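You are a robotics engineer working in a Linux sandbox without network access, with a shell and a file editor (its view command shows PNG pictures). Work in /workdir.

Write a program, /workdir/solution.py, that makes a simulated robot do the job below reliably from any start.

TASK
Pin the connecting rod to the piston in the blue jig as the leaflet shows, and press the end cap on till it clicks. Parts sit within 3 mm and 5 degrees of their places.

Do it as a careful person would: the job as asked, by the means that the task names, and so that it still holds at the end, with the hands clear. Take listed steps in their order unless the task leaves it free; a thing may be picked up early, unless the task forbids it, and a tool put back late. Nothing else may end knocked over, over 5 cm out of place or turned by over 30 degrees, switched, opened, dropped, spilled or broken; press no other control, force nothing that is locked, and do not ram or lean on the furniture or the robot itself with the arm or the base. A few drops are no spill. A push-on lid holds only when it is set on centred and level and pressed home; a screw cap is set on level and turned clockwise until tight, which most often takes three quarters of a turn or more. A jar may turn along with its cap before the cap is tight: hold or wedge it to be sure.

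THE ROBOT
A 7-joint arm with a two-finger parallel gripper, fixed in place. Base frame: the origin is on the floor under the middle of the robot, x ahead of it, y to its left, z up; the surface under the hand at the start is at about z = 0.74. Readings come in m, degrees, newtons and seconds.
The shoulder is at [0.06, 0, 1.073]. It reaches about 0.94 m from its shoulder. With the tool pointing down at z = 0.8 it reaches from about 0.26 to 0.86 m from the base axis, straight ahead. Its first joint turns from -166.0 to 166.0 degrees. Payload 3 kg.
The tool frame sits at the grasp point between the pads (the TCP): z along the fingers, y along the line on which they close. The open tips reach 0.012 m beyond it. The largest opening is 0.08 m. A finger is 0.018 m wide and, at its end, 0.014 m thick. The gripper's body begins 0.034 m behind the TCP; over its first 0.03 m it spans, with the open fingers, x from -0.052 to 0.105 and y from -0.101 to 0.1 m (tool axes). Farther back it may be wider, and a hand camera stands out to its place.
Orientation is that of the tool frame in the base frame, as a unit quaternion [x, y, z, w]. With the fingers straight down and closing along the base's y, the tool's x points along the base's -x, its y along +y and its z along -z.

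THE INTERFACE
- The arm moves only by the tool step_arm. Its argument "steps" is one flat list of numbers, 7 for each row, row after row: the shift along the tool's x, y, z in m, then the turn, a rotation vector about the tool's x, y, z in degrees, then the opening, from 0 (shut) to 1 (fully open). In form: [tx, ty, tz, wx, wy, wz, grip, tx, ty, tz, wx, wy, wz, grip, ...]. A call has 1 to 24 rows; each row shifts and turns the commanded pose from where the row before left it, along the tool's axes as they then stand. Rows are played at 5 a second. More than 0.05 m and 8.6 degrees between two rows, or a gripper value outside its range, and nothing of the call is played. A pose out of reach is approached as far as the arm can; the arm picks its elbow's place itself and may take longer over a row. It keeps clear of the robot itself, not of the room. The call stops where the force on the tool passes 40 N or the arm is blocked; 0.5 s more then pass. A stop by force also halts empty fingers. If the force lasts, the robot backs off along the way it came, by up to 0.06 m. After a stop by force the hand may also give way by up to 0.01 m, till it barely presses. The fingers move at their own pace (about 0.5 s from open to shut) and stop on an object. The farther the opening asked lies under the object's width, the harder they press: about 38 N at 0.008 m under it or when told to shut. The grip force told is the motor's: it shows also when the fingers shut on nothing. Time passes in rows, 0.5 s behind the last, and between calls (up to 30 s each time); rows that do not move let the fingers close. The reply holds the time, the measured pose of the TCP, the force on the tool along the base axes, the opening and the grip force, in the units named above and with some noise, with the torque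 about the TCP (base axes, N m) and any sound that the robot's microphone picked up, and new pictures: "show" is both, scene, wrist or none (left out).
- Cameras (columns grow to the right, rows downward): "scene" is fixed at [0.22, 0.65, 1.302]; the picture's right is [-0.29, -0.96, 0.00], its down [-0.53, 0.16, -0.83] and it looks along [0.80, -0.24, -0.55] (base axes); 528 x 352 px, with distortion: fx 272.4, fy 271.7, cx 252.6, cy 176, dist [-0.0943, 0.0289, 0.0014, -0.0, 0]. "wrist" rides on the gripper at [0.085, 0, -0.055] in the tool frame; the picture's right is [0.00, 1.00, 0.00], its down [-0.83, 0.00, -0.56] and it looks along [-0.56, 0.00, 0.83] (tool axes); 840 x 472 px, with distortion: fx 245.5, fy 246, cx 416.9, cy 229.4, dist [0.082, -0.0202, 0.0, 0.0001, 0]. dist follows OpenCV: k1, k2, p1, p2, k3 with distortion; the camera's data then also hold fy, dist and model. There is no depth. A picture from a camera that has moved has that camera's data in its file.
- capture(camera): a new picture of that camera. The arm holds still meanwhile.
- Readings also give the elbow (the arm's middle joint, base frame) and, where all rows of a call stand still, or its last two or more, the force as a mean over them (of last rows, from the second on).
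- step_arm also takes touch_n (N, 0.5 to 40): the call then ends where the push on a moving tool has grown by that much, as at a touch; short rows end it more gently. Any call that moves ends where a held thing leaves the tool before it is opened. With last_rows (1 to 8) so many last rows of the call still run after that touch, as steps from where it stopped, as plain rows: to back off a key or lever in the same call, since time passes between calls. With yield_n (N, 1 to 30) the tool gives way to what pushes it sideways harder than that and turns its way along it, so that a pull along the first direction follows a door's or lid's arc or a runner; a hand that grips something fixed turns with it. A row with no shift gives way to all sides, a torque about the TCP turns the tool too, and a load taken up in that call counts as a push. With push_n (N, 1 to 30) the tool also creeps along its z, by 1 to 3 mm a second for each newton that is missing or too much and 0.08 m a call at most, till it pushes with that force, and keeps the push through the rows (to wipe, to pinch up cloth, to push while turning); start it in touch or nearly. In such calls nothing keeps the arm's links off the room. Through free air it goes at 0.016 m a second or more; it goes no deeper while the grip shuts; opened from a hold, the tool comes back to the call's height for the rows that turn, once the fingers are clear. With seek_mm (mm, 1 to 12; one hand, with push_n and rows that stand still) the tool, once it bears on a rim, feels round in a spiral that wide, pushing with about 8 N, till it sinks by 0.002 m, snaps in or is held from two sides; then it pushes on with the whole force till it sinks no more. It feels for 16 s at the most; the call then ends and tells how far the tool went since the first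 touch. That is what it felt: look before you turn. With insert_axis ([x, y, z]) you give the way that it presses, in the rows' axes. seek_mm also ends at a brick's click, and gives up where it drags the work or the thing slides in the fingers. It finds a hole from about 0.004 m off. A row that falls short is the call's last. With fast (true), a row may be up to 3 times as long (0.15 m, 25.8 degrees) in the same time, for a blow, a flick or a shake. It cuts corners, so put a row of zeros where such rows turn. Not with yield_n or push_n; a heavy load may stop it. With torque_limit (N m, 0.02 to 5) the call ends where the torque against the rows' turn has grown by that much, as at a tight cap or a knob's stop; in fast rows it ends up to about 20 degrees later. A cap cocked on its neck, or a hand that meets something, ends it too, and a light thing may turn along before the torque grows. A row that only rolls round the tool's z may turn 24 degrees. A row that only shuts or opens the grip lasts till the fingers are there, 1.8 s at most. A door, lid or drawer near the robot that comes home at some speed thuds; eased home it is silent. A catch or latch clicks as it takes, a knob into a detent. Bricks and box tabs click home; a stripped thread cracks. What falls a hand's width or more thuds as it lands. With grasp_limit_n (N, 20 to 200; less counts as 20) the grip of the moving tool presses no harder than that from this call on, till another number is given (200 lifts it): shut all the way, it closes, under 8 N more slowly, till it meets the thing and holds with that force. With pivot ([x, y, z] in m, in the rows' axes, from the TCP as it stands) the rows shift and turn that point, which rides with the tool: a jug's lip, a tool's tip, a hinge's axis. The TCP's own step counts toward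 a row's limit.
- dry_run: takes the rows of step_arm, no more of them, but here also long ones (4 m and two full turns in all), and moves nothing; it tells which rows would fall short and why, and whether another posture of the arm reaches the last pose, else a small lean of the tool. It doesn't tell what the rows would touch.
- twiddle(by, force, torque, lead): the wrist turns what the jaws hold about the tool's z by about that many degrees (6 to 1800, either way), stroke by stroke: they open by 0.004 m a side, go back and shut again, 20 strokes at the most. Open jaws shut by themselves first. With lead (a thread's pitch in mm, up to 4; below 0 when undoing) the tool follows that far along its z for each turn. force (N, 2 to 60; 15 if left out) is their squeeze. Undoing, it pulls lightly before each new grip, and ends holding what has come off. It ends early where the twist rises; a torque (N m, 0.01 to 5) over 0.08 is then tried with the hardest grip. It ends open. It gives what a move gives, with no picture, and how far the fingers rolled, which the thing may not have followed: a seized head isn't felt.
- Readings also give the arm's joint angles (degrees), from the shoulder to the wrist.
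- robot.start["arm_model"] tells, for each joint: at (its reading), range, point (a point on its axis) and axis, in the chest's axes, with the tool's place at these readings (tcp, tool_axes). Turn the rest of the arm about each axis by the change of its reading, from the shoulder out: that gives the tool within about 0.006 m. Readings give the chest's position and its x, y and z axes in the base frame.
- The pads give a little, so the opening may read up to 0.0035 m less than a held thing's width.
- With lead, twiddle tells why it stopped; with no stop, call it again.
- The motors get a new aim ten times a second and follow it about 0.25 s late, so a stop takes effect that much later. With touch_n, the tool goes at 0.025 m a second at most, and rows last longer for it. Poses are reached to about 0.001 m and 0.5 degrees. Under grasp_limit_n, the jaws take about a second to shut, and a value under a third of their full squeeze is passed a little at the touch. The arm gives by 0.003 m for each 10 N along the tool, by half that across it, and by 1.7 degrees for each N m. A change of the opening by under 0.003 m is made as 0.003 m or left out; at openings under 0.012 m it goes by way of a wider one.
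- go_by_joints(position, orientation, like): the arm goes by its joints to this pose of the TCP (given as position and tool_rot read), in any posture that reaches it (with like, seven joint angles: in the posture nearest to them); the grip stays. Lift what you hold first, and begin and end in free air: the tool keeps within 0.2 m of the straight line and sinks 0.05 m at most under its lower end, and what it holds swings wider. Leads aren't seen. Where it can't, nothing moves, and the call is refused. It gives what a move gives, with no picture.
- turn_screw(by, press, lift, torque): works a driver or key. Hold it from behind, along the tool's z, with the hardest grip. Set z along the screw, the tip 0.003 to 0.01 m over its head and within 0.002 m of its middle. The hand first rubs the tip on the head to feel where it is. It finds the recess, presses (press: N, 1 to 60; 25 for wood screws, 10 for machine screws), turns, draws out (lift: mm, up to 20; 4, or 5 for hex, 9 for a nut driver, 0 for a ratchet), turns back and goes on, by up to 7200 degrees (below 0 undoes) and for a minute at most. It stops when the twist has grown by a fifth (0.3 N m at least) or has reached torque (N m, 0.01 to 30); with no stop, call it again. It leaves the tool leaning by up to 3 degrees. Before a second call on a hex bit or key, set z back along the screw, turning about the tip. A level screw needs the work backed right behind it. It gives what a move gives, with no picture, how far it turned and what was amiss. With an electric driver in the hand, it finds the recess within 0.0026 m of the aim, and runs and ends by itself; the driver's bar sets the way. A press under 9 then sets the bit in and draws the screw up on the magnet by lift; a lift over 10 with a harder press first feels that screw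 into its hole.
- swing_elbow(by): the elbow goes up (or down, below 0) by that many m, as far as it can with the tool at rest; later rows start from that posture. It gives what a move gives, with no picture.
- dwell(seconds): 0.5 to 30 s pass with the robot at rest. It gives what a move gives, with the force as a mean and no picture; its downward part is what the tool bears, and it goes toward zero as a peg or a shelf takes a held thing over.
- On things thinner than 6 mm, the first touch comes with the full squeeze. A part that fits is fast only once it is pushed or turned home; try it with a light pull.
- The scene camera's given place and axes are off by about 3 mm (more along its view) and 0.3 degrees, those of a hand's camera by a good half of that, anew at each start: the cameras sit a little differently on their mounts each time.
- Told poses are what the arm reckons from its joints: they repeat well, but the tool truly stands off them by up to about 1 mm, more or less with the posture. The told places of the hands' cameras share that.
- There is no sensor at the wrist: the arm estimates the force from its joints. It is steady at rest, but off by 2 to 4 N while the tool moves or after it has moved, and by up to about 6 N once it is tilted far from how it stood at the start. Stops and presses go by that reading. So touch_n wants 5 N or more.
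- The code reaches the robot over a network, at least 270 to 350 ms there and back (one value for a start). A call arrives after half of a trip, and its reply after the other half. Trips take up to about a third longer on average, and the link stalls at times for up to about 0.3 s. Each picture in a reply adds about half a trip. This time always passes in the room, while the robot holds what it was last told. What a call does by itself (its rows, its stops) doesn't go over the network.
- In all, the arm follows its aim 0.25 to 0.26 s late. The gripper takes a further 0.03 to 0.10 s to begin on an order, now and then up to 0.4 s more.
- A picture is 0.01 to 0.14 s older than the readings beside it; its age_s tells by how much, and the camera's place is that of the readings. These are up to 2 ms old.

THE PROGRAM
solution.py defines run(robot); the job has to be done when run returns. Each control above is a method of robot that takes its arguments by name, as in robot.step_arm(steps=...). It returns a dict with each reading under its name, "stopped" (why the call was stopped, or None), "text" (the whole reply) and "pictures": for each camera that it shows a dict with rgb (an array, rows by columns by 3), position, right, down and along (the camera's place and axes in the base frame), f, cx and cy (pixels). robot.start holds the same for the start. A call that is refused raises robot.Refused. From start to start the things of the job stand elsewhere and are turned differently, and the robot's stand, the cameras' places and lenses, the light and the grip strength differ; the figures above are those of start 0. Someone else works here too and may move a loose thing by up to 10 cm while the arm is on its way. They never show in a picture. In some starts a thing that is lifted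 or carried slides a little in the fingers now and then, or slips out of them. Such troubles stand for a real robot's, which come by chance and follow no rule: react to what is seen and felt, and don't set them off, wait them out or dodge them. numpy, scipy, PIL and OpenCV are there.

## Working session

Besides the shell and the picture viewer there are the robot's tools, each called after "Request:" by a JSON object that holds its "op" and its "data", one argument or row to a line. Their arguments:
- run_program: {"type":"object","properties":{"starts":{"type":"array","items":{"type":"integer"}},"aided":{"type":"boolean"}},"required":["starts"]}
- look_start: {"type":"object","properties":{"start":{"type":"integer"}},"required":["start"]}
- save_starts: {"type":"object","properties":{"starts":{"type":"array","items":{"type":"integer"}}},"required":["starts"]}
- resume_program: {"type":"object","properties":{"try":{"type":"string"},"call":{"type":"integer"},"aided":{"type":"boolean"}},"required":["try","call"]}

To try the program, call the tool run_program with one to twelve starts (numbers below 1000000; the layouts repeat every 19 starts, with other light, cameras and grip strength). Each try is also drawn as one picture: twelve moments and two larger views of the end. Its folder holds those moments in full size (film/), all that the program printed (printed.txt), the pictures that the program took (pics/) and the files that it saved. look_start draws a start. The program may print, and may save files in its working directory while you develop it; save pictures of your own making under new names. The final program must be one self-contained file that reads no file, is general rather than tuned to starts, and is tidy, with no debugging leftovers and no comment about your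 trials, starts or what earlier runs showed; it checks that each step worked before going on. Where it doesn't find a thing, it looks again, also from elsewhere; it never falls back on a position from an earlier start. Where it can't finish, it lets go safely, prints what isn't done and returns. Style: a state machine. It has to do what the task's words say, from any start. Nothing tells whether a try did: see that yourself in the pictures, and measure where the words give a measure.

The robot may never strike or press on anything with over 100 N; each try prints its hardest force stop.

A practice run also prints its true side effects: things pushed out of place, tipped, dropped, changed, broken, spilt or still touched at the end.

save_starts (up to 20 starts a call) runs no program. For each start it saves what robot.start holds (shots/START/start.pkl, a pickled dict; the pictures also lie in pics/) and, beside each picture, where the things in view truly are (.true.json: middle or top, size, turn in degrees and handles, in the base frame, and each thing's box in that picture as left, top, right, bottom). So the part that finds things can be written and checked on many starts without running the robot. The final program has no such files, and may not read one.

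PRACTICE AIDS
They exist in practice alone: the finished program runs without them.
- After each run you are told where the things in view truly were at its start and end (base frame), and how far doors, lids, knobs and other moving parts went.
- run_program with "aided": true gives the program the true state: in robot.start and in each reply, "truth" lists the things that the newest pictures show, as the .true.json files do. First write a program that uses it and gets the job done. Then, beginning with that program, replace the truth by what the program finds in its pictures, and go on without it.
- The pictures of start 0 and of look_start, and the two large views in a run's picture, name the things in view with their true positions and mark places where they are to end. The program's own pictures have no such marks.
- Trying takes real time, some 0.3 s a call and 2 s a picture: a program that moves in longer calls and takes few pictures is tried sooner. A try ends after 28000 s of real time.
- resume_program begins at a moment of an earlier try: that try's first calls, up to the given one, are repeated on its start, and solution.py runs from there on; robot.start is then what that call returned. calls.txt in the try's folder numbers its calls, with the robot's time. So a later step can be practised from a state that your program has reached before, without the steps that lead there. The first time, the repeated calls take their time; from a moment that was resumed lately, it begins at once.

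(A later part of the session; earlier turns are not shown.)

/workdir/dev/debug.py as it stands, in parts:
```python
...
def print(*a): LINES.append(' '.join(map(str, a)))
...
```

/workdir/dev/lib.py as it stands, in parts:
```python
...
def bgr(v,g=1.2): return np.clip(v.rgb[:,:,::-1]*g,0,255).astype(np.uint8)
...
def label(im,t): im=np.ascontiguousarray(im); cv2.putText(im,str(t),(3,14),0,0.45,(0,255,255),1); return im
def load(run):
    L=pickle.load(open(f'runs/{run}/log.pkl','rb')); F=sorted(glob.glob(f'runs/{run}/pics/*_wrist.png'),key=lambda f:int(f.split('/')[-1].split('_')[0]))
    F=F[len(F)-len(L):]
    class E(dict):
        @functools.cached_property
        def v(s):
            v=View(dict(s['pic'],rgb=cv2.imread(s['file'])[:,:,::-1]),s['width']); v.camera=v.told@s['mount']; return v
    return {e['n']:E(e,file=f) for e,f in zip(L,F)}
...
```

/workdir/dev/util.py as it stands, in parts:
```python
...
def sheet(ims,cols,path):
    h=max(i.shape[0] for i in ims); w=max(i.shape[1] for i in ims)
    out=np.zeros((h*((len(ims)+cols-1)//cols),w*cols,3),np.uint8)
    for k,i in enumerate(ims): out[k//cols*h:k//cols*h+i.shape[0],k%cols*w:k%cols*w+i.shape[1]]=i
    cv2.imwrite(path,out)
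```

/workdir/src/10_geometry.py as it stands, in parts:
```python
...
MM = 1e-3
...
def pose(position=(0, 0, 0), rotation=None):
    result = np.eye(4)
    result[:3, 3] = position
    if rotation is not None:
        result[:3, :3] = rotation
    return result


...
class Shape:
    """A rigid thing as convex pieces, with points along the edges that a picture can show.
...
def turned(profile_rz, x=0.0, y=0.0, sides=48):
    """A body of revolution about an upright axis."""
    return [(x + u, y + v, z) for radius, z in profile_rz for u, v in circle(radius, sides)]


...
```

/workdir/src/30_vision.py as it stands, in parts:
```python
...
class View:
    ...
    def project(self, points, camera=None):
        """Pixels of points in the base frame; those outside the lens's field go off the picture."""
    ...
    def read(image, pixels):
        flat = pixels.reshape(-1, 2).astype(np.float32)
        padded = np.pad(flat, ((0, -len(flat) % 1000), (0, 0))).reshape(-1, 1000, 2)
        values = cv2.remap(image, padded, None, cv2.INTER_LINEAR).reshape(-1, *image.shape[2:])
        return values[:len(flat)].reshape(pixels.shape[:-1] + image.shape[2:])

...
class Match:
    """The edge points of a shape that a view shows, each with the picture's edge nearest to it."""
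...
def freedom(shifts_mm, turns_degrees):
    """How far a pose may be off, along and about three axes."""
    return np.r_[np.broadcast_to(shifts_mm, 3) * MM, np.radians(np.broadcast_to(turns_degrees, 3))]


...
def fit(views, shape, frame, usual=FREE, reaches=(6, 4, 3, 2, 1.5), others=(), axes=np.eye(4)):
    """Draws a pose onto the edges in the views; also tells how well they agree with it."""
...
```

```bash
cd /workdir; cat src/50_job.py
```

```text
# ---------------------------------------------------------------- the job

BENCH_HEIGHT = 0.74
PARTS = ('piston', 'rod', 'pin', 'cap')
STEPS = {'piston': 'the piston laid in the jig', 'rod': 'the rod slid into the piston',
         'pin': 'the pin dropped through both', 'cap': 'the end cap pressed home'}
FIXTURES = {'nest': shift_mm(228.3), 'socket': shift_mm(-197.7, 35.2)}
PATIENCE = 14
EMPTY = 5 * MM


class Job:
    """Each state is a method that does one step, checks it and returns the next state."""

    def __init__(self, robot):
        self.robot = robot
        self.arm = Arm(robot)
        self.bench = Bench(BENCH_HEIGHT)
        self.places = self.bench.places
        self.hand = Hand(self.arm, self.bench)
        self.planner = Planner(self.arm, self.bench)
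        self.done = 0
        self.overview, self.leads = [], {}
        self.move, self.origin, self.first_hold = None, None, None
        self.visits = collections.Counter()

    @property
    def part(self):
        return PARTS[self.done]

    @property
    def mouth(self):
        return self.places['piston'] @ shift_mm(z=FLAT_MM)

    def run(self):
        state = self.find_jig
        while state:
            state = self.step(state)

    def step(self, state):
        self.visits[state, self.done] += 1
        if self.visits[state, self.done] > PATIENCE:
            return self.finish
        try:
            return state()
        except (Trouble, self.robot.Refused, ValueError) as trouble:
            print(f'{state.__name__}: {trouble}')
            return self.recover

    def rounds(self, state):
        """How often a state has run before during the present step."""
        return max(0, self.visits[state, self.done] - 1)

    # ---- getting to know the bench

    def face(self, jig):
        outward = heading(jig[:3, 3])
        self.bench.facing = pose(jig[:3, 3]) @ turn(Z, outward + wrap(2 * (heading(jig[:3, 1]) - outward)) / 2)

    def lookout(self, eye, yaw=0.0, lean=0.0):
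        return camera_pose(apply(self.bench.facing, eye), heading(self.bench.facing[:3, 0]) + yaw, lean)

    def find_jig(self):
        pictures, rounds = self.robot.start['pictures'], self.rounds(self.find_jig)
        views = [View(pictures['scene']), View(pictures['wrist'], self.robot.start['grip_width'])]
        if rounds:
            bearing = self.arm.bearing(views[1].eye) + 30 * (rounds // 2) * (-1) ** rounds
            self.bench.facing = turn(Z, wrap(bearing)) @ pose((0.6, 0, self.bench.height))
            views = list(filter(None, [self.hand.look_from(self.lookout((x, 0, 0.36)) for x in (-0.2, -0.15))]))
        for rough in jig_candidates(views, self.bench.height) if views else ():
            self.face(rough)
            view = self.hand.look_from(self.lookout((x, 0, 0.24)) for x in (-0.12, -0.18, -0.06))
            jig, quality = fit_jig([view], rough) if view else (None, 0)
            if quality > 0.4:
                self.places['jig'] = jig
                self.face(jig)
                return self.survey
        return self.find_jig

    def survey(self):
        self.hand.untwist()
        wide, low = [(0, 0), (0.1, 0.04), (-0.08, 0.06)][self.rounds(self.survey) % 3]
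        near = [[self.lookout((-0.2, side * (0.2 + wide), 0.28 - low), 0, lean) for lean in (-15, -8, 0)]
                for side in (-1, 0, 1)]
        far = [[self.lookout((x, side * (0.22 + wide), 0.26 - low)) for x in np.arange(0.02, -0.2, -0.03)]
               for side in (1, 0, -1)]
        self.overview = list(filter(None, map(self.hand.look_from, near + far)))
        if 'leaflet' not in self.places and self.overview:
            leaflet, merit = find_leaflet(self.overview, self.bench.facing)
            if merit > 0.5:
                self.places['leaflet'] = leaflet
        close = [[self.lookout(np.subtract(eye, (back, 0, 0)), yaw, lean * (1 - back / 0.1))
                  for back in (0, 0.02, 0.04, 0.06, 0.08)]
                 for eye, yaw, lean in (((0, 0.09, 0.17), -85, 0), ((-0.14, 0, 0.15), 0, 22),
                                        ((-0.03, 0, 0.19), 0, -25), ((0, -0.09, 0.17), 90, 0))]
        self.overview += filter(None, map(self.hand.look_from, close))
        if len(self.overview) < 4:
            raise Trouble('the bench cannot be looked over')
        return self.find_parts if 'nest' in self.places else self.calibrate_camera

    def calibrate_camera(self):
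        jig, mount, quality = calibrate(self.overview, self.places['jig'])
        if quality < 0.4:
            raise Trouble('the views of the jig do not agree')
        self.places['jig'], self.bench.height, self.arm.mount = jig, jig[2, 3], mount
        for name, offset in FIXTURES.items():
            self.places[name] = fit(self.overview, SHAPES[name], jig @ offset, RESTING, (8, 5, 3, 2))[0]
        return self.find_parts

    def find_parts(self):
        loose = {name: self.places.pop(name, None) for name in ('piston', 'rod', 'cap', 'pin')
                 if name in PARTS[self.done:]}
        for name, before in loose.items():
            hints = [] if before is None else [self.bench.below(before[:3, 3])]
            self.leads[name] = leads(self.overview, name, self.bench, hints)
            self.follow_lead(name)
        return self.locate

    def follow_lead(self, name):
        self.places.pop(name, None)
        if self.leads[name]:
            self.places[name] = self.leads[name].pop(0)

    # ---- taking a part

    def middle(self, name):
        return apply(self.places[name], SHAPES[name].middle)

    def locate(self):
        name = self.part
        if name not in self.places:
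            return self.survey
        expected, others = self.places[name], self.bench.others(name)
        views = self.hand.look_round(self.middle(name))
        found = [polish(views, name, [expected], usual=LOOSE[name], others=others),
                 recognise(views, name, self.bench.below(expected[:3, 3]), 0.012, others)] if views else [(None, 0)]
        merit, place = max(((merit_of(views, name, self.bench, *item), item[0]) for item in found),
                           key=lambda item: item[0])
        if merit < 0.4:
            nearby = leads(views, name, self.bench, []) if views else []
            self.leads[name] += [lead for lead in nearby[:1] if gap(lead, expected) > 0.01]
            self.follow_lead(name)
            return self.locate
        if name == 'piston' and place[:3, 2] @ expected[:3, 2] < 0:
            place = place @ turn(X, 180)
        self.places[name], self.leads[name] = place, []
        return self.find_circlip if name == 'piston' else self.choose_grip

    def wrong_side_up(self):
        """Whether the circlip is on the piston's z side, as far as a look into the bore can tell."""
        place, evidence = self.places['piston'], 0.0
        sides = [(sign, place @ turn(X, 90 - 90 * sign)) for sign in (1, -1) if sign * place[2, 2] > -0.2]
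        looks = ((sign, side, view) for sign, side in sides for view in self.hand.look_into(side @ shift_mm(z=FLAT_MM)))
        for sign, side, view in itertools.islice(looks, 4):
            evidence += sign * circlip_sign(view, fit([view], PISTON, side, freedom(1, 1))[0])
            if abs(evidence) > 0.4:
                break
        return evidence > 0

    def find_circlip(self):
        if self.wrong_side_up():
            self.places['piston'] = self.places['piston'] @ turn(X, 180)
        return self.choose_grip

    def choose_grip(self):
        self.move = self.planner.plan(self.part, self.overview)
        return self.pick

    def pick(self):
        name, grip, expected = self.part, self.move.grip, self.places[self.part]
        shape, others = SHAPES[name], self.bench.others(name)
        self.hand.travel(raised(grip.tool, 45))
        self.arm.grip(self.move.opening)
        above = self.arm.look()
        place, quality = fit([above], shape, expected, freedom((1.5, 1.5, 0.3), 1), others=others)
        if quality < 0.35 or gap(place, expected) > 2.5 * MM:
            return self.locate
        self.arm.follow([raised(moved(grip.tool, (place - expected)[:3, 3]), 45)])
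        if self.arm.feel(-45 * MM * Z, 8, 5 * MM):
            raise Trouble(f'the fingers met something on the way to the {name}')
        beside = self.arm.look()
        self.origin = fit([above, beside], shape, place, freedom(1, 1), others=others)[0]
        self.arm.grip(0)
        if abs(self.arm.width - grip.width + 1.5 * MM) > 3.5 * MM:
            raise Trouble(f'the fingers did not close on the {name}')
        hold = inverse(beside.tool) @ self.origin
        hold[1, 3] += (apply(inverse(grip.tool) @ expected, shape.middle) - apply(hold, shape.middle))[1]
        self.hand.load, self.hand.hold, self.first_hold = name, hold, hold
        del self.places[name]
        return self.lift

    def lift(self):
        name = self.part
        off_seat = (inverse(self.places['jig'] @ SEATS['rod']) @ self.origin)[:3, 3] / MM
        if name == 'rod' and abs(off_seat[1]) < 10 and -ROD_STROKE_MM < off_seat[0] < 10:
            out = -(ROD_STROKE_MM + off_seat[0]) * MM * self.places['jig'][:3, 0]
            self.origin = moved(self.origin, out)
            self.arm.follow([moved(self.arm.aim, out)], 4 * MM)
        self.arm.follow([raised(self.arm.aim, 35)], 0.01)
        self.measure_load()
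        if not self.move.into_jig:
            return self.set_aside
        return {'piston': self.lay_piston, 'rod': self.lay_rod, 'pin': self.insert_pin, 'cap': self.set_cap}[name]

    # ---- handling what the hand holds

    @property
    def load(self):
        return self.arm.tool @ self.hand.hold

    def holding_at(self, place):
        return place @ inverse(self.hand.hold)

    def check_grip(self):
        if self.arm.width < EMPTY:
            raise Trouble(f'the {self.hand.load} has slipped out')

    def measure_load(self):
        self.check_grip()
        view = self.arm.look()
        self.hand.hold, _ = measure_held(view, self.hand.load, [self.first_hold, self.hand.hold])
        return view

    def bring(self, base, goal, height_mm, within_mm):
        """Brings the load over a goal that lies on another thing, measuring both in the same picture.

        Each correction comes down from above, since joint friction would swallow a small side step.
        """
        relative, name = inverse(self.places[base]) @ goal, self.hand.load
        self.hand.travel(self.holding_at(raised(goal, height_mm + 12)))
        for attempt in range(8):
            view = self.measure_load()
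            load = view.tool @ self.hand.hold
            goal = fit([view], SHAPES[base], self.places[base], freedom((1, 1, 0.3), 0.2), (3, 2, 1.5),
                       self.bench.others(base) + [(SHAPES[name], load)])[0] @ relative
            if self.planner.fits(self.holding_at(goal), self.arm.width, rise_mm=height_mm) < -1 * MM:
                raise Trouble(f'the {name} sits too badly in the fingers')
            wanted, slack = raised(goal, height_mm), 1 + 0.25 * max(0, attempt - 2)
            if (np.linalg.norm((wanted - load)[:2, 3]) < slack * within_mm * MM and gap(wanted, load) < 2 * MM
                    and turn_gap(wanted, load) < slack * 0.7):
                return goal
            miss = inverse(view.tool) @ self.holding_at(wanted)
            aim = self.arm.aim @ twist((1 if attempt < 2 else 0.7) * np.r_[miss[:3, 3], rotation_vector(miss)])
            if not self.arm.play(self.arm.path([raised(aim, 6), aim], 4 * MM), touch_n=12):
                raise Trouble(f'the {name} met something')
        raise Trouble(f'the {name} cannot be lined up')

    def feed(self, goal, direction, beyond_mm, touch_n):
        """Moves the load along a line to its goal, past passing friction; returns the mm that it fell short."""
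        def left_mm():
            return direction @ (goal - self.load)[:3, 3] / MM

        for _ in range(4):
            before = left_mm()
            touched = self.arm.feel((before + beyond_mm) * MM * direction, touch_n, 2 * MM)
            self.check_grip()
            if not touched or left_mm() < 1.2 or left_mm() > before - 1:
                break
        return left_mm()

    def let_go(self):
        self.places[self.hand.load], self.hand.load = self.load, None
        self.arm.grip(self.arm.width + 9 * MM)
        self.arm.follow([raised(self.arm.aim, 45)], 0.01)
        self.arm.grip(FULL_OPENING)

    def set_aside(self):
        self.hand.travel(self.holding_at(raised(self.move.goal, 20)))
        self.measure_load()
        self.arm.follow([self.holding_at(raised(self.move.goal, 8))], 0.01)
        self.feed(self.move.goal, -Z, 4, 6)
        self.let_go()
        return self.check_last

    # ---- the steps of the leaflet

    def lay_piston(self):
        seat = self.bring('jig', self.move.goal, 20, 0.5)
        self.feed(seat, -Z, 2, 7)
        self.let_go()
        return self.check_piston

    def lay_rod(self):
        start = self.bring('jig', self.move.goal @ shift_mm(-ROD_STROKE_MM), 7, 0.5)
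        if self.feed(start, -Z, 2, 6) > 2.5:
            raise Trouble('the rod does not come down between the rails')
        return self.slide_rod

    def slide_rod(self):
        self.feed(self.move.goal, self.move.goal[:3, 0], 2, 10)
        self.let_go()
        return self.check_rod

    def insert_pin(self):
        goal = self.bring('piston', self.move.goal, ENTERED_MM['pin'] + 2.5, 0.4)
        short = self.feed(goal, -Z, 3, 9)
        if short > ENTERED_MM['pin'] - 3:
            self.arm.seek_hole(8, 4)
            short = (self.load - goal)[2, 3] / MM
        if short > 1.5:
            raise Trouble('the pin does not go in')
        self.let_go()
        return self.check_pin

    def set_cap(self):
        goal = self.bring('piston', self.move.goal, ENTERED_MM['cap'] + 2.5, 0.5)
        self.arm.sounds.clear()
        self.feed(goal, -Z, 0.7, 6)
        self.let_go()
        return self.check_cap

    def press(self, top_mm, end_mm, force_n):
        """Presses down over the bore with the shut fingertips; heights count from the piston's flat."""
        start = apply(self.mouth, (0, 0, (top_mm + 12 + 8) * MM))
        tools = [tool_pose(start, heading(self.mouth[:3, 0]) + yaw) for yaw in (0, 180, 90, -90)]
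        self.arm.grip(0)
        self.hand.travel(min(tools, key=lambda tool: not self.arm.can_reach(tool)))
        self.arm.feel((end_mm - top_mm - 8) * MM * Z, force_n, 1 * MM)
        self.arm.follow([raised(self.arm.aim, 40)], 0.01)
        self.arm.grip(FULL_OPENING)

    def push_pin(self):
        self.press((inverse(self.mouth) @ self.places['pin'])[2, 3] / MM + 17.75, -1, 12)
        return self.check_pin

    def press_cap(self):
        self.press(10, -8, min(36, 25 + 6 * self.rounds(self.press_cap)))
        return self.check_cap

    # ---- checking the steps; a failed check falls back on the one before

    def view_work(self):
        """Close pictures of the bore, with the piston measured anew, and how well it agrees with them."""
        seat = self.planner.seat('piston')
        views = self.hand.look_round(apply(seat, (0, 0, 0.012)))
        if not views:
            raise Trouble('the jig cannot be looked at')
        piston, quality = fit(views, PISTON, seat, freedom(2, 3), others=self.bench.others('piston', 'pin', 'cap'))
        if quality > 0.35:
            self.places['piston'] = piston
        return views, quality

    def check_last(self):
        return (self.locate, self.check_piston, self.check_rod, self.check_pin)[self.done]

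    def check_piston(self):
        _, quality = self.view_work()
        off = inverse(self.planner.seat('piston')) @ self.places['piston']
        seated = quality > 0.35 and gap(off, UPRIGHT) < 1.8 * MM and turn_gap(off, UPRIGHT) < 2.5
        self.done = int(seated and (self.done > 0 or not self.wrong_side_up()))
        return self.locate

    def check_rod(self):
        views, _ = self.view_work()
        rod, quality = fit(views, ROD, self.planner.seat('rod'), freedom((3, 3, 1), (1, 1, 3)),
                           others=self.bench.others('rod'))
        eye = apply(inverse(self.places['piston']) @ rod, (88 * MM, 0, 0))
        if quality < 0.4 or np.linalg.norm(eye[:2]) > 1.6 * MM:
            self.done = 1
            return self.check_piston
        self.places['rod'], self.done = rod, 2
        return self.locate

    def check_pin(self):
        views, _ = self.view_work()
        height_mm, merit = pin_end(views, self.places['piston'])
        if merit < 0.85:
            self.done = 2
            return self.check_rod
        self.places['pin'] = self.places['piston'] @ shift_mm(z=height_mm - 17.75)
        if height_mm > FLAT_MM + 1:
            return self.push_pin
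        self.done = 3
        return self.locate

    def check_cap(self):
        views, _ = self.view_work()
        cap, quality = best_fit(views, CAP, [raised(self.mouth, mm) for mm in (0, 2, 4)], usual=freedom(2, 5))
        off = (inverse(self.mouth) @ cap)[:3, 3] / MM
        if quality * colour_merit(views, 'cap', cap) < 0.4 or np.linalg.norm(off[:2]) > 2.5:
            return self.check_pin
        self.places['cap'] = cap
        clicked = any(word in sound for sound in self.arm.sounds for word in ('snap', 'click'))
        if off[2] > (1.5 if clicked else 0.8) or not (clicked or self.visits[self.press_cap, self.done] > 2):
            return self.press_cap
        self.done = 4
        return self.finish

    # ---- when something has gone wrong, and at the end

    def recover(self):
        """Backs off. A part still in the hand goes back where it came from; a lost one is sought under the hand."""
        if self.hand.load and self.arm.width < EMPTY:
            rest = resting(SHAPES[self.hand.load], pose(rotation=self.load[:3, :3]))
            self.places[self.hand.load], self.hand.load = moved(rest, self.bench.below(self.load[:3, 3])), None
        if not self.hand.load:
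            self.arm.grip(max(self.arm.width + 9 * MM, self.arm.opening))
        self.arm.follow([raised(self.arm.aim, 35)], 0.01)
        if self.hand.load:
            self.move = self.move._replace(goal=self.origin)
            return self.set_aside
        self.arm.grip(FULL_OPENING)
        return self.check_last if 'nest' in self.places else self.find_jig

    def finish(self):
        """Lets go of anything still held, takes the hand clear and says what is left."""
        try:
            if self.hand.load:
                self.arm.feel((self.bench.height - self.arm.tool[2, 3]) * Z, 7, 5 * MM)
                self.let_go()
            self.arm.follow([raised(self.arm.aim, 60)], 0.02)
        except (Trouble, self.robot.Refused) as trouble:
            print(f'finish: {trouble}')
        left = ', '.join(STEPS[name] for name in PARTS[self.done:])
        print(f'Not done: {left}.' if left else 'Done: the rod is pinned to the piston and the end cap is home.')


def run(robot):
    Job(robot).run()
```

```bash
cd /workdir; for s in 0 1 2 5 9 11; do echo == $s; ls runs/015_start$s; cat runs/015_start$s/printed.txt | tail -3; tail -2 runs/015_start$s/calls.txt | cut -c1-200; done; dmesg 2>/dev/null | tail -5; cat /sys/fs/cgroup/memory.max /sys/fs/cgroup/memory.peak /sys/fs/cgroup/memory.events 2>/dev/null; du -sh runs; df -h /workdir
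```

```text
== 0
pics
printed.txt
solution.py
== 1
calls.txt
film
film.png
pics
printed.txt
solution.py
21 38.5 s step_arm
22 38.8 s capture
== 2
calls.txt
film
film.png
pics
printed.txt
solution.py
21 40.2 s step_arm
22 40.6 s capture
== 5
calls.txt
film
film.png
pics
printed.txt
solution.py
41 102.3 s step_arm
42 102.9 s capture
== 9
calls.txt
film
film.png
pics
printed.txt
solution.py
40 96.7 s capture
41 109.8 s step_arm
== 11
calls.txt
film
film.png
pics
printed.txt
solution.py
115 320.4 s step_arm
116 324.3 s capture
1.1G	runs
Filesystem      Size  Used Avail Use% Mounted on
/dev/vda        252G  2.6G   79G   4% /tail: cannot open 'runs/015_start0/calls.txt' for reading: No such file or directory
```

```bash
cd /workdir; cat runs/015_start6/trace.txt | cut -c1-210 | head -150
```

```text
[find_jig:piston] #0 t=0.0
[survey:piston] #2 t=4.7
[calibrate_camera:piston] #22 t=40.8
    cpu 8.7
    mount [-0.61  1.53 -0.45 -0.11  0.26  0.21] jig [585.18  81.47 739.57  -0.05  -0.2   89.96] True
[find_parts:piston] #22 t=40.8
    cpu 47.6
     piston [709.34 146.3  764.96] tilt 9.8 yaw -176 err [ 0.34 -0.7  -0.04] 10
     rod [388.24 -92.02 747.44] tilt 0.4 yaw 8 err [ 0.24 -1.02 -0.56] 0
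     pin [678.82  72.65 757.52] tilt 0.4 yaw -6 err [-0.18 -1.35 -0.48] 0
     cap [721.24  16.58 744.66] tilt 0.4 yaw 1 err [-0.76 -1.42 -0.34] 0
[locate:piston] #22 t=40.8
    merit_of 0.8
    merit_of 0.62
     piston [709.28 146.32 765.09] tilt 9.6 yaw -176 err [ 0.28 -0.68  0.09] 10
[find_circlip:piston] #26 t=47.4
    circlip_sign -0.72
     piston [709.28 146.32 765.09] tilt 9.6 yaw -176 err [ 0.28 -0.68  0.09] 10
[choose_grip:piston] #28 t=61.1
    move JIG open 76 w 54 pick yaw/lean -176 8 goal [585.11 134.37 783.91] 90 2
[pick:piston] #29 t=61.1
    #34 t=98.1 {'touch_n': 8}   [0.7098, 0.1458, 0.7695] [0.4, 0.8, 1.3] 0.076 
[lift:piston] #36 t=100.9
    held #38 q 0.66 at [5.25 0.22 4.57] change [-0.17  0.21 -0.04 -0.07  0.13  0.17] w 53.6
[lay_piston:piston] #38 t=103.0
    held #40 q 0.69 at [5.32 0.18 4.62] change [ 0.06 -0.03  0.06  0.    0.01 -0.02] w 53.6 | vs seat [-1.55  0.6  31.63  0.07  0.1   0.23]
    held #42 q 0.71 at [5.35 0.18 4.6 ] change [ 0.04 -0.01 -0.02  0.02  0.01 -0.05] w 53.6 | vs seat [-0.65 -0.77 20.8   0.04  0.15 -0.23]
    held #44 q 0.7 at [5.3  0.17 4.62] change [-0.06 -0.01  0.03 -0.01 -0.04 -0.02] w 53.6 | vs seat [ 0.21 -0.32 19.59  0.07  0.11 -0.18]
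    held #46 q 0.71 at [5.25 0.22 4.63] change [-0.05  0.05  0.01 -0.08 -0.02  0.13] w 53.6 | vs seat [-0.19 -0.09 20.34  0.35 -0.33  0.18]
    #47 t=124.2 {'touch_n': 7}   [0.5846, 0.1346, 0.7848] [-0.1, 0.6, 4.7] 0.0536 
    short 0.27
[check_piston:piston] #50 t=130.2
    piston q 0.67
    circlip_sign -0.59
    off seat [-0.37  0.01  0.23 -0.17 -0.41  0.28] -> locate
[locate:rod] #56 t=139.6
    merit_of 0.0
    merit_of 0.11
    merit_of 0.79
    merit_of 0.79
     rod [ 450.07 -145.67  747.63] tilt 0.1 yaw 6 err [ 0.07 -0.67 -0.37] 0
[locate:rod] #60 t=147.4
    merit_of 0.79
    merit_of 0.79
     rod [ 450.04 -145.58  747.74] tilt 0.7 yaw 6 err [ 0.04 -0.58 -0.26] 0
[choose_grip:rod] #64 t=157.1
    move JIG open 62 w 40 pick yaw/lean 171 0 goal [585.13  41.43 790.  ] -105 0
[pick:rod] #65 t=157.1
    #71 t=174.7 {'touch_n': 8}   [0.4109, -0.1519, 0.7584] [0.8, 0.8, -0.4] 0.0621 
[lift:rod] #73 t=177.4
    held #75 q 0.51 at [-0.66 -0.02 11.04] change [ 0.16  0.06  0.34 -0.13 -1.   -1.47] w 39.3
[lay_rod:rod] #75 t=179.4
    held #78 q 0.68 at [-0.34  0.06 10.78] change [ 0.33  0.08 -0.27  0.3   0.89  0.06] w 39.3 | vs seat [-40.03  -0.28  19.08  -0.15  -0.89   0.4 ]
    held #80 q 0.66 at [-0.25  0.15 10.71] change [ 0.08  0.09 -0.06 -0.09 -0.32 -0.14] w 39.3 | vs seat [-38.79  -0.39   8.07   0.55   0.04   0.01]
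    #81 t=220.8 {'touch_n': 6} STOP stopped in row 5: touch [0.585, 0.0032, 0.7902] [0.7, 0.7, 1.6] 0.0393 
    short -0.35
[slide_rod:rod] #81 t=220.8
    #82 t=255.8 {'touch_n': 10}   [0.5848, 0.0423, 0.7901] [0.5, -6.6, 1.9] 0.0393 
    short -0.14
    cpu 45.1
[check_rod:rod] #85 t=292.2
    piston q 0.69
    off seat [ 0.16  0.02  0.05  0.99 -0.05  0.15] -> locate
[locate:pin] #89 t=299.9
    merit_of 0.76
    merit_of 0.77
     pin [678.81  72.82 757.67] tilt 0.1 yaw -3 err [-0.19 -1.18 -0.33] 0
[choose_grip:pin] #93 t=306.6
    move JIG open 36 w 14 pick yaw/lean 90 0 goal [584.92 128.47 818.49] 90 0
[pick:pin] #95 t=306.6
    #100 t=324.2 {'touch_n': 8}   [0.6777, 0.073, 0.7751] [-0.3, -0.7, 0.8] 0.036 
[lift:pin] #102 t=327.3
    held #104 q 0.82 at [-0.17  0.07 17.37] change [-0.07  0.04  0.03  0.   -0.18 -0.  ] w 12.9
[insert_pin:pin] #104 t=329.6
    held #106 q 0.76 at [-0.09  0.04 17.27] change [ 0.08 -0.03 -0.1  -0.05 -0.06  0.01] w 12.9 | vs seat [ -0.2    1.    55.18  -0.51   1.2  -93.05]
    held #108 q 0.76 at [-0.07  0.09 17.27] change [ 0.02  0.05 -0.    0.01  0.   -0.  ] w 12.9 | vs seat [  0.66  -0.4   43.37  -0.65   0.61 -93.54]
    held #110 q 0.74 at [-0.03  0.1  17.23] change [ 0.04  0.   -0.05 -0.05 -0.04  0.  ] w 12.9 | vs seat [  0.    -0.37  42.52  -0.02   0.56 -93.05]
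    #111 t=345.6 {'touch_n': 9}   [0.5847, 0.1285, 0.8169] [-0.2, -0.2, 0.1] 0.0129 
    short -2.56
[check_pin:pin] #114 t=351.9
    piston q 0.67
    pin_end [15.5  1. ]
    off seat [ 0.   0.  -1.1  0.   0.   0. ] -> locate
[locate:cap] #118 t=358.0
    merit_of 0.84
    merit_of 0.84
     cap [721.01  16.53 745.06] tilt 0.5 yaw 3 err [-0.99 -1.47  0.06] 0
[choose_grip:cap] #122 t=366.4
    move JIG open 41 w 19 pick yaw/lean -15 0 goal [584.75 128.53 814.11] 90 0
[pick:cap] #123 t=366.4
    #128 t=390.2 {'touch_n': 8}   [0.7202, 0.0177, 0.7557] [1.1, 0.5, 0.6] 0.041 
[lift:cap] #130 t=393.1
    held #132 q 0.69 at [-1.01  0.01 11.36] change [ 0.05  0.01 -0.23  0.02 -0.1   0.  ] w 17.3
[set_cap:cap] #132 t=395.2
    #133 t=399.4 {} STOP stopped in row 9: the held thing left the tool; the commanded pose is now the measured one [0.6669, 0.0605, 0.8403] [0.3, 0.5, -0.8] 0.0 {'heard': 'thud'}
set_cap: a move was cut short (stopped in row 9: the held thing left the tool; the commanded pose is now the measured one)
[recover:cap] #133 t=399.4
[check_last:cap] #136 t=405.5
[check_pin:cap] #136 t=405.5
    piston q 0.67
    pin_end [16.  1.]
    off seat [ 0.   0.  -0.6  0.   0.   0. ] -> locate
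[locate:cap] #140 t=410.3
    merit_of 0.0
    merit_of 0.0
    merit_of 0.84
    merit_of 0.0
     cap [661.   115.02 742.12] tilt 0.2 yaw 2 err [-0.   -0.98 -2.88] 180
[locate:cap] #144 t=416.9
    merit_of 0.85
    merit_of 0.86
     cap [660.83 115.21 742.02] tilt 0.1 yaw 0 err [-0.17 -0.79 -2.98] 180
[choose_grip:cap] #148 t=422.9
choose_grip: there is no room to grip the cap
    cpu 50.7
[recover:cap] #148 t=422.9
[check_last:cap] #151 t=458.9
[check_pin:cap] #151 t=458.9
    piston q 0.68
    pin_end [15.75  1.  ]
    off seat [ 0.    0.   -0.85  0.    0.    0.  ] -> locate
[locate:cap] #155 t=463.3
    merit_of 0.82
    merit_of 0.81
     cap [660.89 115.1  742.  ] tilt 0.2 yaw -3 err [-0.11 -0.9  -3.  ] 180
[choose_grip:cap] #159 t=469.1
choose_grip: there is no room to grip the cap
    cpu 48.7
[recover:cap] #159 t=469.1
[check_last:cap] #162 t=505.1
[check_pin:cap] #162 t=505.1
    piston q 0.64
    pin_end [16.  1.]
    off seat [ 0.   0.  -0.6  0.   0.   0. ] -> locate
[locate:cap] #166 t=509.4
    merit_of 0.85
    merit_of 0.85
     cap [660.84 115.15 741.96] tilt 0.2 yaw -2 err [-0.16 -0.85 -3.04] 180
[choose_grip:cap] #170 t=515.1
choose_grip: there is no room to grip the cap
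    cpu 49.5
[recover:cap] #170 t=515.1
[check_last:cap] #173 t=551.2
[check_pin:cap] #173 t=551.2
    piston q 0.68
    pin_end [15.75  1.  ]
    off seat [ 0.    0.   -0.85  0.    0.    0.  ] -> locate
[locate:cap] #177 t=555.9
    merit_of 0.86
    merit_of 0.86
```

```bash
cd /workdir; grep -n -B9 -A14 "left the tool" runs/015_start7/trace.txt | cut -c1-220 | head -50; grep -l "left the tool" runs/*/printed.txt runs/*/trace.txt; grep -h "left the tool" runs/*/printed.txt | cut -c1-220
```

```text
83-    merit_of 0.79
84-     cap [454.18 155.66 745.26] tilt 0.0 yaw -2 err [ 0.18 -0.34  0.26] 0
85-[choose_grip:cap] #125 t=364.7
86-    move JIG open 41 w 19 pick yaw/lean 90 0 goal [634.64 229.75 814.86] 90 0
87-[pick:cap] #127 t=364.7
88-    #132 t=380.0 {'touch_n': 8}   [0.4533, 0.1537, 0.755] [2.4, 0.5, 2.1] 0.0407 
89-[lift:cap] #134 t=382.6
90-    held #136 q 0.7 at [-2.48 -0.07 10.3 ] change [ 0.21 -0.08 -0.12 -0.   -1.38  0.  ] w 17.3
91-[set_cap:cap] #136 t=384.6
92:    #137 t=388.4 {} STOP stopped in row 10: the held thing left the tool; the commanded pose is now the measured one [0.6193, 0.2204, 0.8285] [0.4, -1.7, 0.0] 0.0 
93:set_cap: a move was cut short (stopped in row 10: the held thing left the tool; the commanded pose is now the measured one)
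94-[recover:cap] #137 t=388.4
95-[check_last:cap] #140 t=394.2
96-[check_pin:cap] #140 t=394.2
97-    piston q 0.65
98-    pin_end [15.5  1. ]
99-    off seat [ 0.   0.  -1.1  0.   0.   0. ] -> locate
100-[locate:cap] #144 t=400.0
101-    merit_of 0.0
102-    merit_of 0.0
103-    merit_of 0.79
104-    merit_of 0.25
105-     cap [527.19 204.71 742.96] tilt 0.2 yaw -3 err [-0.81 -0.29 -2.04] 180
106-[locate:cap] #148 t=405.8
107-    merit_of 0.85
runs/009_start6/printed.txt
runs/011_start4/printed.txt
runs/013_start9/printed.txt
runs/015_start6/printed.txt
runs/015_start7/printed.txt
runs/015_start6/trace.txt
runs/015_start7/trace.txt
    #51 t=113.8 {} STOP stopped in row 4: the held thing left the tool; the commanded pose is now the measured one [0.7029, 0.1457, 0.84] [-0.1, 0.1, 1.3] 0.0 {"joints allow a turn about the tool's z of": [310.0, -70.0],
lay_piston: a move was cut short (stopped in row 4: the held thing left the tool; the commanded pose is now the measured one)
    #45 t=97.1 {} STOP stopped in row 4: the held thing left the tool; the commanded pose is now the measured one [0.4375, 0.186, 0.8385] [-1.5, 2.4, 0.3] 0.0 
lay_piston: a move was cut short (stopped in row 4: the held thing left the tool; the commanded pose is now the measured one)
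    #65 t=124.6 {} STOP stopped in row 14: the held thing left the tool; the commanded pose is now the measured one [0.5796, 0.1876, 0.8105] [0.0, 1.5, 0.9] 0.0 
lay_piston: a move was cut short (stopped in row 14: the held thing left the tool; the commanded pose is now the measured one)
set_cap: a move was cut short (stopped in row 9: the held thing left the tool; the commanded pose is now the measured one)
set_cap: a move was cut short (stopped in row 10: the held thing left the tool; the commanded pose is now the measured one)
```

```bash
cd /workdir; cat > dev/x.py <<'E'
exec(open('dev/lib.py').read())
ims=[]
for run in ('015_start6','015_start7'):
    L=load(run)
    ns=[n for n in L if L[n]['state']=='locate:cap']
    for n in ns[:2]+ns[4:6]:
        e=L[n]; t=e['truth']['end cap']; v=e.v
        c=v.project(np.array(t['centre'])).astype(int)
        im=bgr(v)[max(0,c[1]-45):c[1]+45,max(0,c[0]-45):c[0]+45]
        ims.append(label(cv2.resize(im,None,fx=3.5,fy=3.5,interpolation=cv2.INTER_CUBIC),f"{run[-1]} {n} tilt {t['tilt']}"))
sheet(ims,4,'pics/a.png')
E
python dev/x.py
```

```text
(no output)
```

View /workdir/pics/a.png

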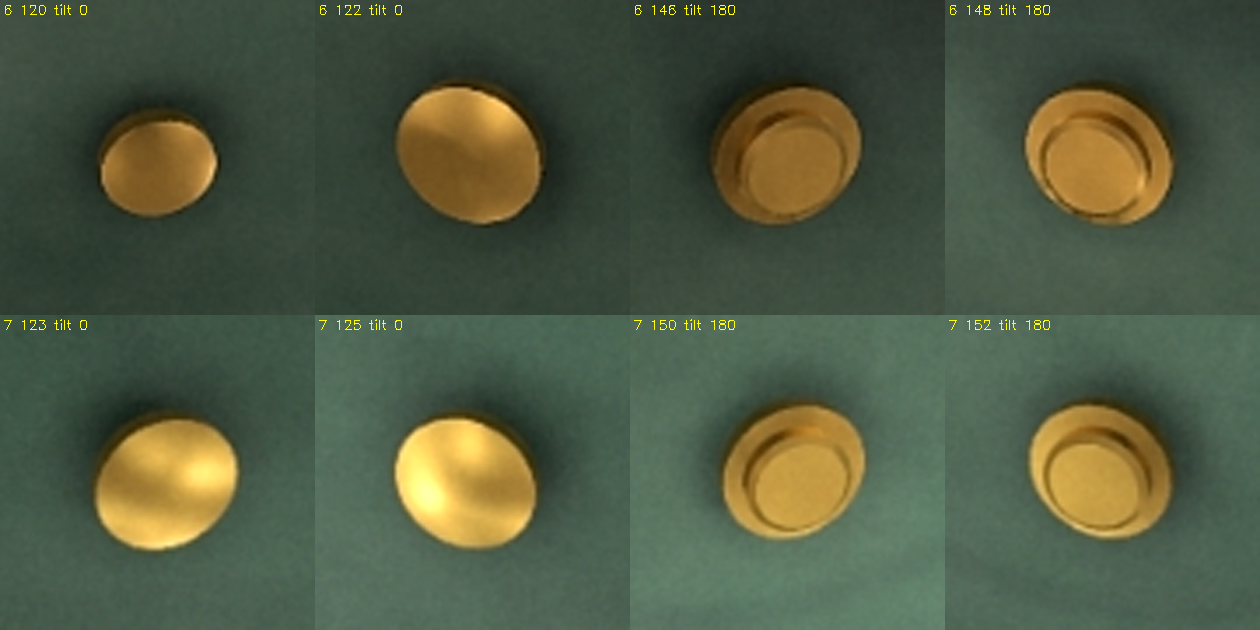

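```bash
cd /workdir; grep -n "\.colours\|\.open\b\|\.rgb\|edge_maps\|\.tones\|\.light" src/*.py | cut -c1-170; cat dev/util.py | head -30
```

```text
src/30_vision.py:23:        self.rgb = np.asarray(picture['rgb'], np.float32)
src/30_vision.py:24:        self.size = np.array(self.rgb.shape[1::-1])
src/30_vision.py:25:        self.tones = ((self.rgb + 0.3 * np.median(self.rgb)) / 255) ** GAMMA
src/30_vision.py:26:        self.open = np.ones(self.rgb.shape[:2], np.float32)
src/30_vision.py:28:            self.open *= 1 - self.cover(gripper_outline(round(opening / MM)), self.tool, 5)
src/30_vision.py:57:        red, green, blue = np.log(cv2.GaussianBlur(self.rgb, (0, 0), 0.7) + 6).transpose(2, 0, 1)
src/30_vision.py:58:        bench = (green - red > 0.12) & (green - blue > 0.03) & (self.open > 0)
src/30_vision.py:70:        return np.log(cv2.GaussianBlur(self.rgb.mean(axis=2), (0, 0), 0.6) + 6)
src/30_vision.py:73:    def edge_maps(self, spread_px):
src/30_vision.py:75:        tones = cv2.GaussianBlur(self.tones, (0, 0), 0.8)
src/30_vision.py:85:        mask = np.zeros(self.rgb.shape[:2], np.uint8)
src/30_vision.py:106:        keep = (view.read(view.open, pixels) > 0.99) & np.all((pixels > 5) & (pixels < view.size - 6), axis=1)
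src/30_vision.py:125:        profile = sum(view.read(view.tones, line + side * along[:, None]) for side in (-1.2, 0, 1.2)) / 3
src/35_find.py:18:        colours = view.read(view.colours, pixels) * view.read(view.open, pixels)[..., None]
src/35_find.py:61:            right = 1 - 2 * np.abs(view.read(view.colours, pixels)[..., GREEN] - wanted)
src/35_find.py:62:            score = score + np.c_[(right * view.read(view.open, pixels)).sum(1), view.read(view.open, pixels).sum(1)]
src/35_find.py:106:        mask = view.open.copy()
src/35_find.py:117:            colour, seen = colour + weight * view.read(view.colours, pixels)[..., COLOUR[name]], seen + weight
src/35_find.py:148:            weight = np.linalg.norm(along, axis=1) * view.read(view.open, pixels + slide)
src/35_find.py:150:            edges = edges + (np.minimum(view.edge_maps(spread)[bins, v, u], 1) * weight).sum(axis=1)
src/35_find.py:153:            colour = colour + (view.read(view.colours, pixels)[..., COLOUR[name]]
src/35_find.py:154:                               * view.read(view.open, pixels)).sum(axis=1)
src/35_find.py:155:            seen = seen + view.read(view.open, pixels).sum(axis=1)
src/35_find.py:165:        return view.read(view.open, view.project(around)).mean() > 0.6
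src/35_find.py:201:    masks = [view.cover(SHAPES[name], place) * view.open for view in views]
src/35_find.py:202:    coloured = sum((mask * view.colours[..., COLOUR[name]]).sum() for mask, view in zip(masks, views))
src/35_find.py:244:    inner, outer = (view.read(view.light, view.project(apply(frame, shifts + np.c_[ring, np.zeros(len(ring))] * MM)))
src/45_plan.py:169:            green = max(view.read(view.colours, view.project(patch))[..., GREEN].mean() for view in views)
import numpy as np, cv2, pickle
def Kd(p): return np.array([[p['f'],0,p['cx']],[0,p['fy'],p['cy']],[0,0,1.]]), np.array(p['dist'],float)
def axes(p):
    A=np.array([p['right'],p['down'],p['along']],float); U,_,V=np.linalg.svd(A); return U@V
def proj(p,X):
    X=np.asarray(X,float); q=(X-p['position'])@axes(p).T
    x=q[...,0]/q[...,2]; y=q[...,1]/q[...,2]; k1,k2,p1,p2,k3=p['dist']; r=x*x+y*y; g=1+k1*r+k2*r*r+k3*r**3
    return np.stack([p['f']*(x*g+2*p1*x*y+p2*(r+2*x*x))+p['cx'], p['fy']*(y*g+p1*(r+2*y*y)+2*p2*x*y)+p['cy']],-1)
def ray(p,uv):
    K,d=Kd(p); n=cv2.undistortPointsIter(np.asarray(uv,float).reshape(-1,1,2),K,d,None,None,(3,50,1e-9)).reshape(-1,2)
    v=np.c_[n,np.ones(len(n))]@axes(p); return v/np.linalg.norm(v,axis=1,keepdims=True)
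def aimed(p,X,half,n=400,gain=1.0):
    """virtual pinhole view centred on X, half = half width in m at X"""
    X=np.array(X,float); a=X-p['position']; a/=np.linalg.norm(a); r=np.array(p['right'])-a*(a@p['right']); r/=np.linalg.norm(r); d=np.cross(a,r)
    g=np.linspace(-half,half,n); P=X-g[None,:,None]*r-g[:,None,None]*d
    uv=proj(p,P).astype(np.float32)
    return np.clip(cv2.remap(p['rgb'][:,:,::-1].astype(np.float32),uv[...,0],uv[...,1],cv2.INTER_CUBIC)*gain,0,255).astype(np.uint8)
def ortho(p,c,yaw,hx,hy,res):
    ex=np.array([np.cos(yaw),np.sin(yaw),0]); ey=np.array([-np.sin(yaw),np.cos(yaw),0])
    gx=np.arange(-hx,hx,res); gy=np.arange(hy,-hy,-res)
    P=np.array(c)+gx[None,:,None]*ex+gy[:,None,None]*ey
    uv=proj(p,P).astype(np.float32)
    return cv2.remap(np.ascontiguousarray(p['rgb'][:,:,::-1]),uv[...,0],uv[...,1],cv2.INTER_CUBIC)
def sheet(ims,cols,path):
    h=max(i.shape[0] for i in ims); w=max(i.shape[1] for i in ims)
    out=np.zeros((h*((len(ims)+cols-1)//cols),w*cols,3),np.uint8)
    for k,i in enumerate(ims): out[k//cols*h:k//cols*h+i.shape[0],k%cols*w:k%cols*w+i.shape[1]]=i
    cv2.imwrite(path,out)
```

```bash
cd /workdir; cat > dev/x.py <<'E'
exec(open('dev/lib.py').read())
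import matplotlib
E
python dev/x.py 2>&1 | tail -1; cat > dev/x.py <<'E'
exec(open('dev/lib.py').read())
ims=[]
for run,ns in (('015_start6',(146,148)),('015_start7',(150,152))):
    L=load(run)
    vs=[L[n].v for n in ns]; t=L[ns[0]]['truth']['end cap']; print(t)
    up=L[ns[1]]['places']['cap']; z0=L[ns[1]]['places']['jig'][2,3]
    def ring(r): return Shape([turned([(r,-0.1),(r,0)],sides=48)],spacing_mm=1)
    for r0,h0 in ((9.5,5.5),(6.3,9.9),(5.2,9.9),(7,8)):
        best=[]
        for r in np.arange(r0-1,r0+1.01,0.1):
            f,q=fit(vs,ring(r),pose((*up[:2,3],z0+h0*MM)),freedom((2,2,2),0.1),(2,1.5,1,1))
            ms=[Match(v,ring(r),f,1.5) for v in vs]
            best.append((round(q,2),round(r,2),((f[:3,3]-[0,0,z0])/MM).round(2)))
        print(r0,sorted(best,key=lambda b:-b[0])[:3])
    for v in vs:
        c=v.project(up[:3,3]+0.004*Z).astype(int)
        im=bgr(v)[c[1]-30:c[1]+30,c[0]-30:c[0]+30]
        ims.append(cv2.resize(im,None,fx=8,fy=8,interpolation=cv2.INTER_CUBIC))
sheet(ims,2,'pics/a.png')
E
python dev/x.py
```

```text
ModuleNotFoundError: No module named 'matplotlib'
{'name': 'end cap', 'centre': [0.661, 0.116, 0.745], 'size': [0.019, 0.019, 0.01], 'yaw': -115.0, 'tilt': 180, 'foot_top_z': [0.74, 0.75]}
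9.5 [(np.float64(0.95), np.float64(9.5), array([660.85, 115.22,   6.16])), (np.float64(0.92), np.float64(9.4), array([660.75, 115.21,   6.26])), (np.float64(0.91), np.float64(9.6), array([660.96, 115.24,   6.08]))]
6.3 [(np.float64(0.86), np.float64(5.8), array([660.81, 115.26,  10.37])), (np.float64(0.86), np.float64(5.9), array([660.86, 115.26,  10.38])), (np.float64(0.81), np.float64(6.6), array([660.76, 115.21,   8.77]))]
5.2 [(np.float64(0.86), np.float64(5.8), array([660.81, 115.26,  10.37])), (np.float64(0.86), np.float64(5.9), array([660.86, 115.26,  10.38])), (np.float64(0.79), np.float64(5.7), array([660.68, 115.26,  10.47]))]
7 [(np.float64(0.8), np.float64(6.6), array([660.79, 115.22,   8.71])), (np.float64(0.8), np.float64(6.7), array([660.77, 115.2 ,   8.96])), (np.float64(0.8), np.float64(6.8), array([660.73, 115.17,   9.35]))]
{'name': 'end cap', 'centre': [0.528, 0.205, 0.745], 'size': [0.019, 0.019, 0.01], 'yaw': 14.0, 'tilt': 180, 'foot_top_z': [0.74, 0.75]}
9.5 [(np.float64(0.95), np.float64(9.5), array([527.17, 204.66,   6.75])), (np.float64(0.94), np.float64(9.4), array([527.01, 204.65,   6.98])), (np.float64(0.92), np.float64(9.6), array([527.38, 204.71,   6.41]))]
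6.3 [(np.float64(0.91), np.float64(5.7), array([527.06, 204.63,  10.82])), (np.float64(0.9), np.float64(5.8), array([527.16, 204.67,  10.7 ])), (np.float64(0.86), np.float64(5.9), array([527.3 , 204.71,  10.63]))]
5.2 [(np.float64(0.91), np.float64(5.7), array([527.06, 204.63,  10.82])), (np.float64(0.9), np.float64(5.8), array([527.16, 204.67,  10.7 ])), (np.float64(0.86), np.float64(5.9), array([527.3 , 204.71,  10.63]))]
7 [(np.float64(0.8), np.float64(7.2), array([527.24, 204.71,   7.52])), (np.float64(0.79), np.float64(7.1), array([527.24, 204.74,   7.27])), (np.float64(0.77), np.float64(7.3), array([527.34, 204.68,   7.47]))]
```

```bash
cd /workdir; ls runs/015_start8/film; python -c "
import cv2,glob
for f in sorted(glob.glob('runs/015_start8/film/*'))[:3]: print(f,cv2.imread(f).shape)"
```

```text
00_0s.png
01_18s.png
02_39s.png
03_83s.png
04_109s.png
05_131s.png
06_160s.png
07_189s.png
08_255s.png
09_316s.png
10_373s.png
11_423s.png
runs/015_start8/film/00_0s.png (400, 640, 3)
runs/015_start8/film/01_18s.png (400, 640, 3)
runs/015_start8/film/02_39s.png (400, 640, 3)
```

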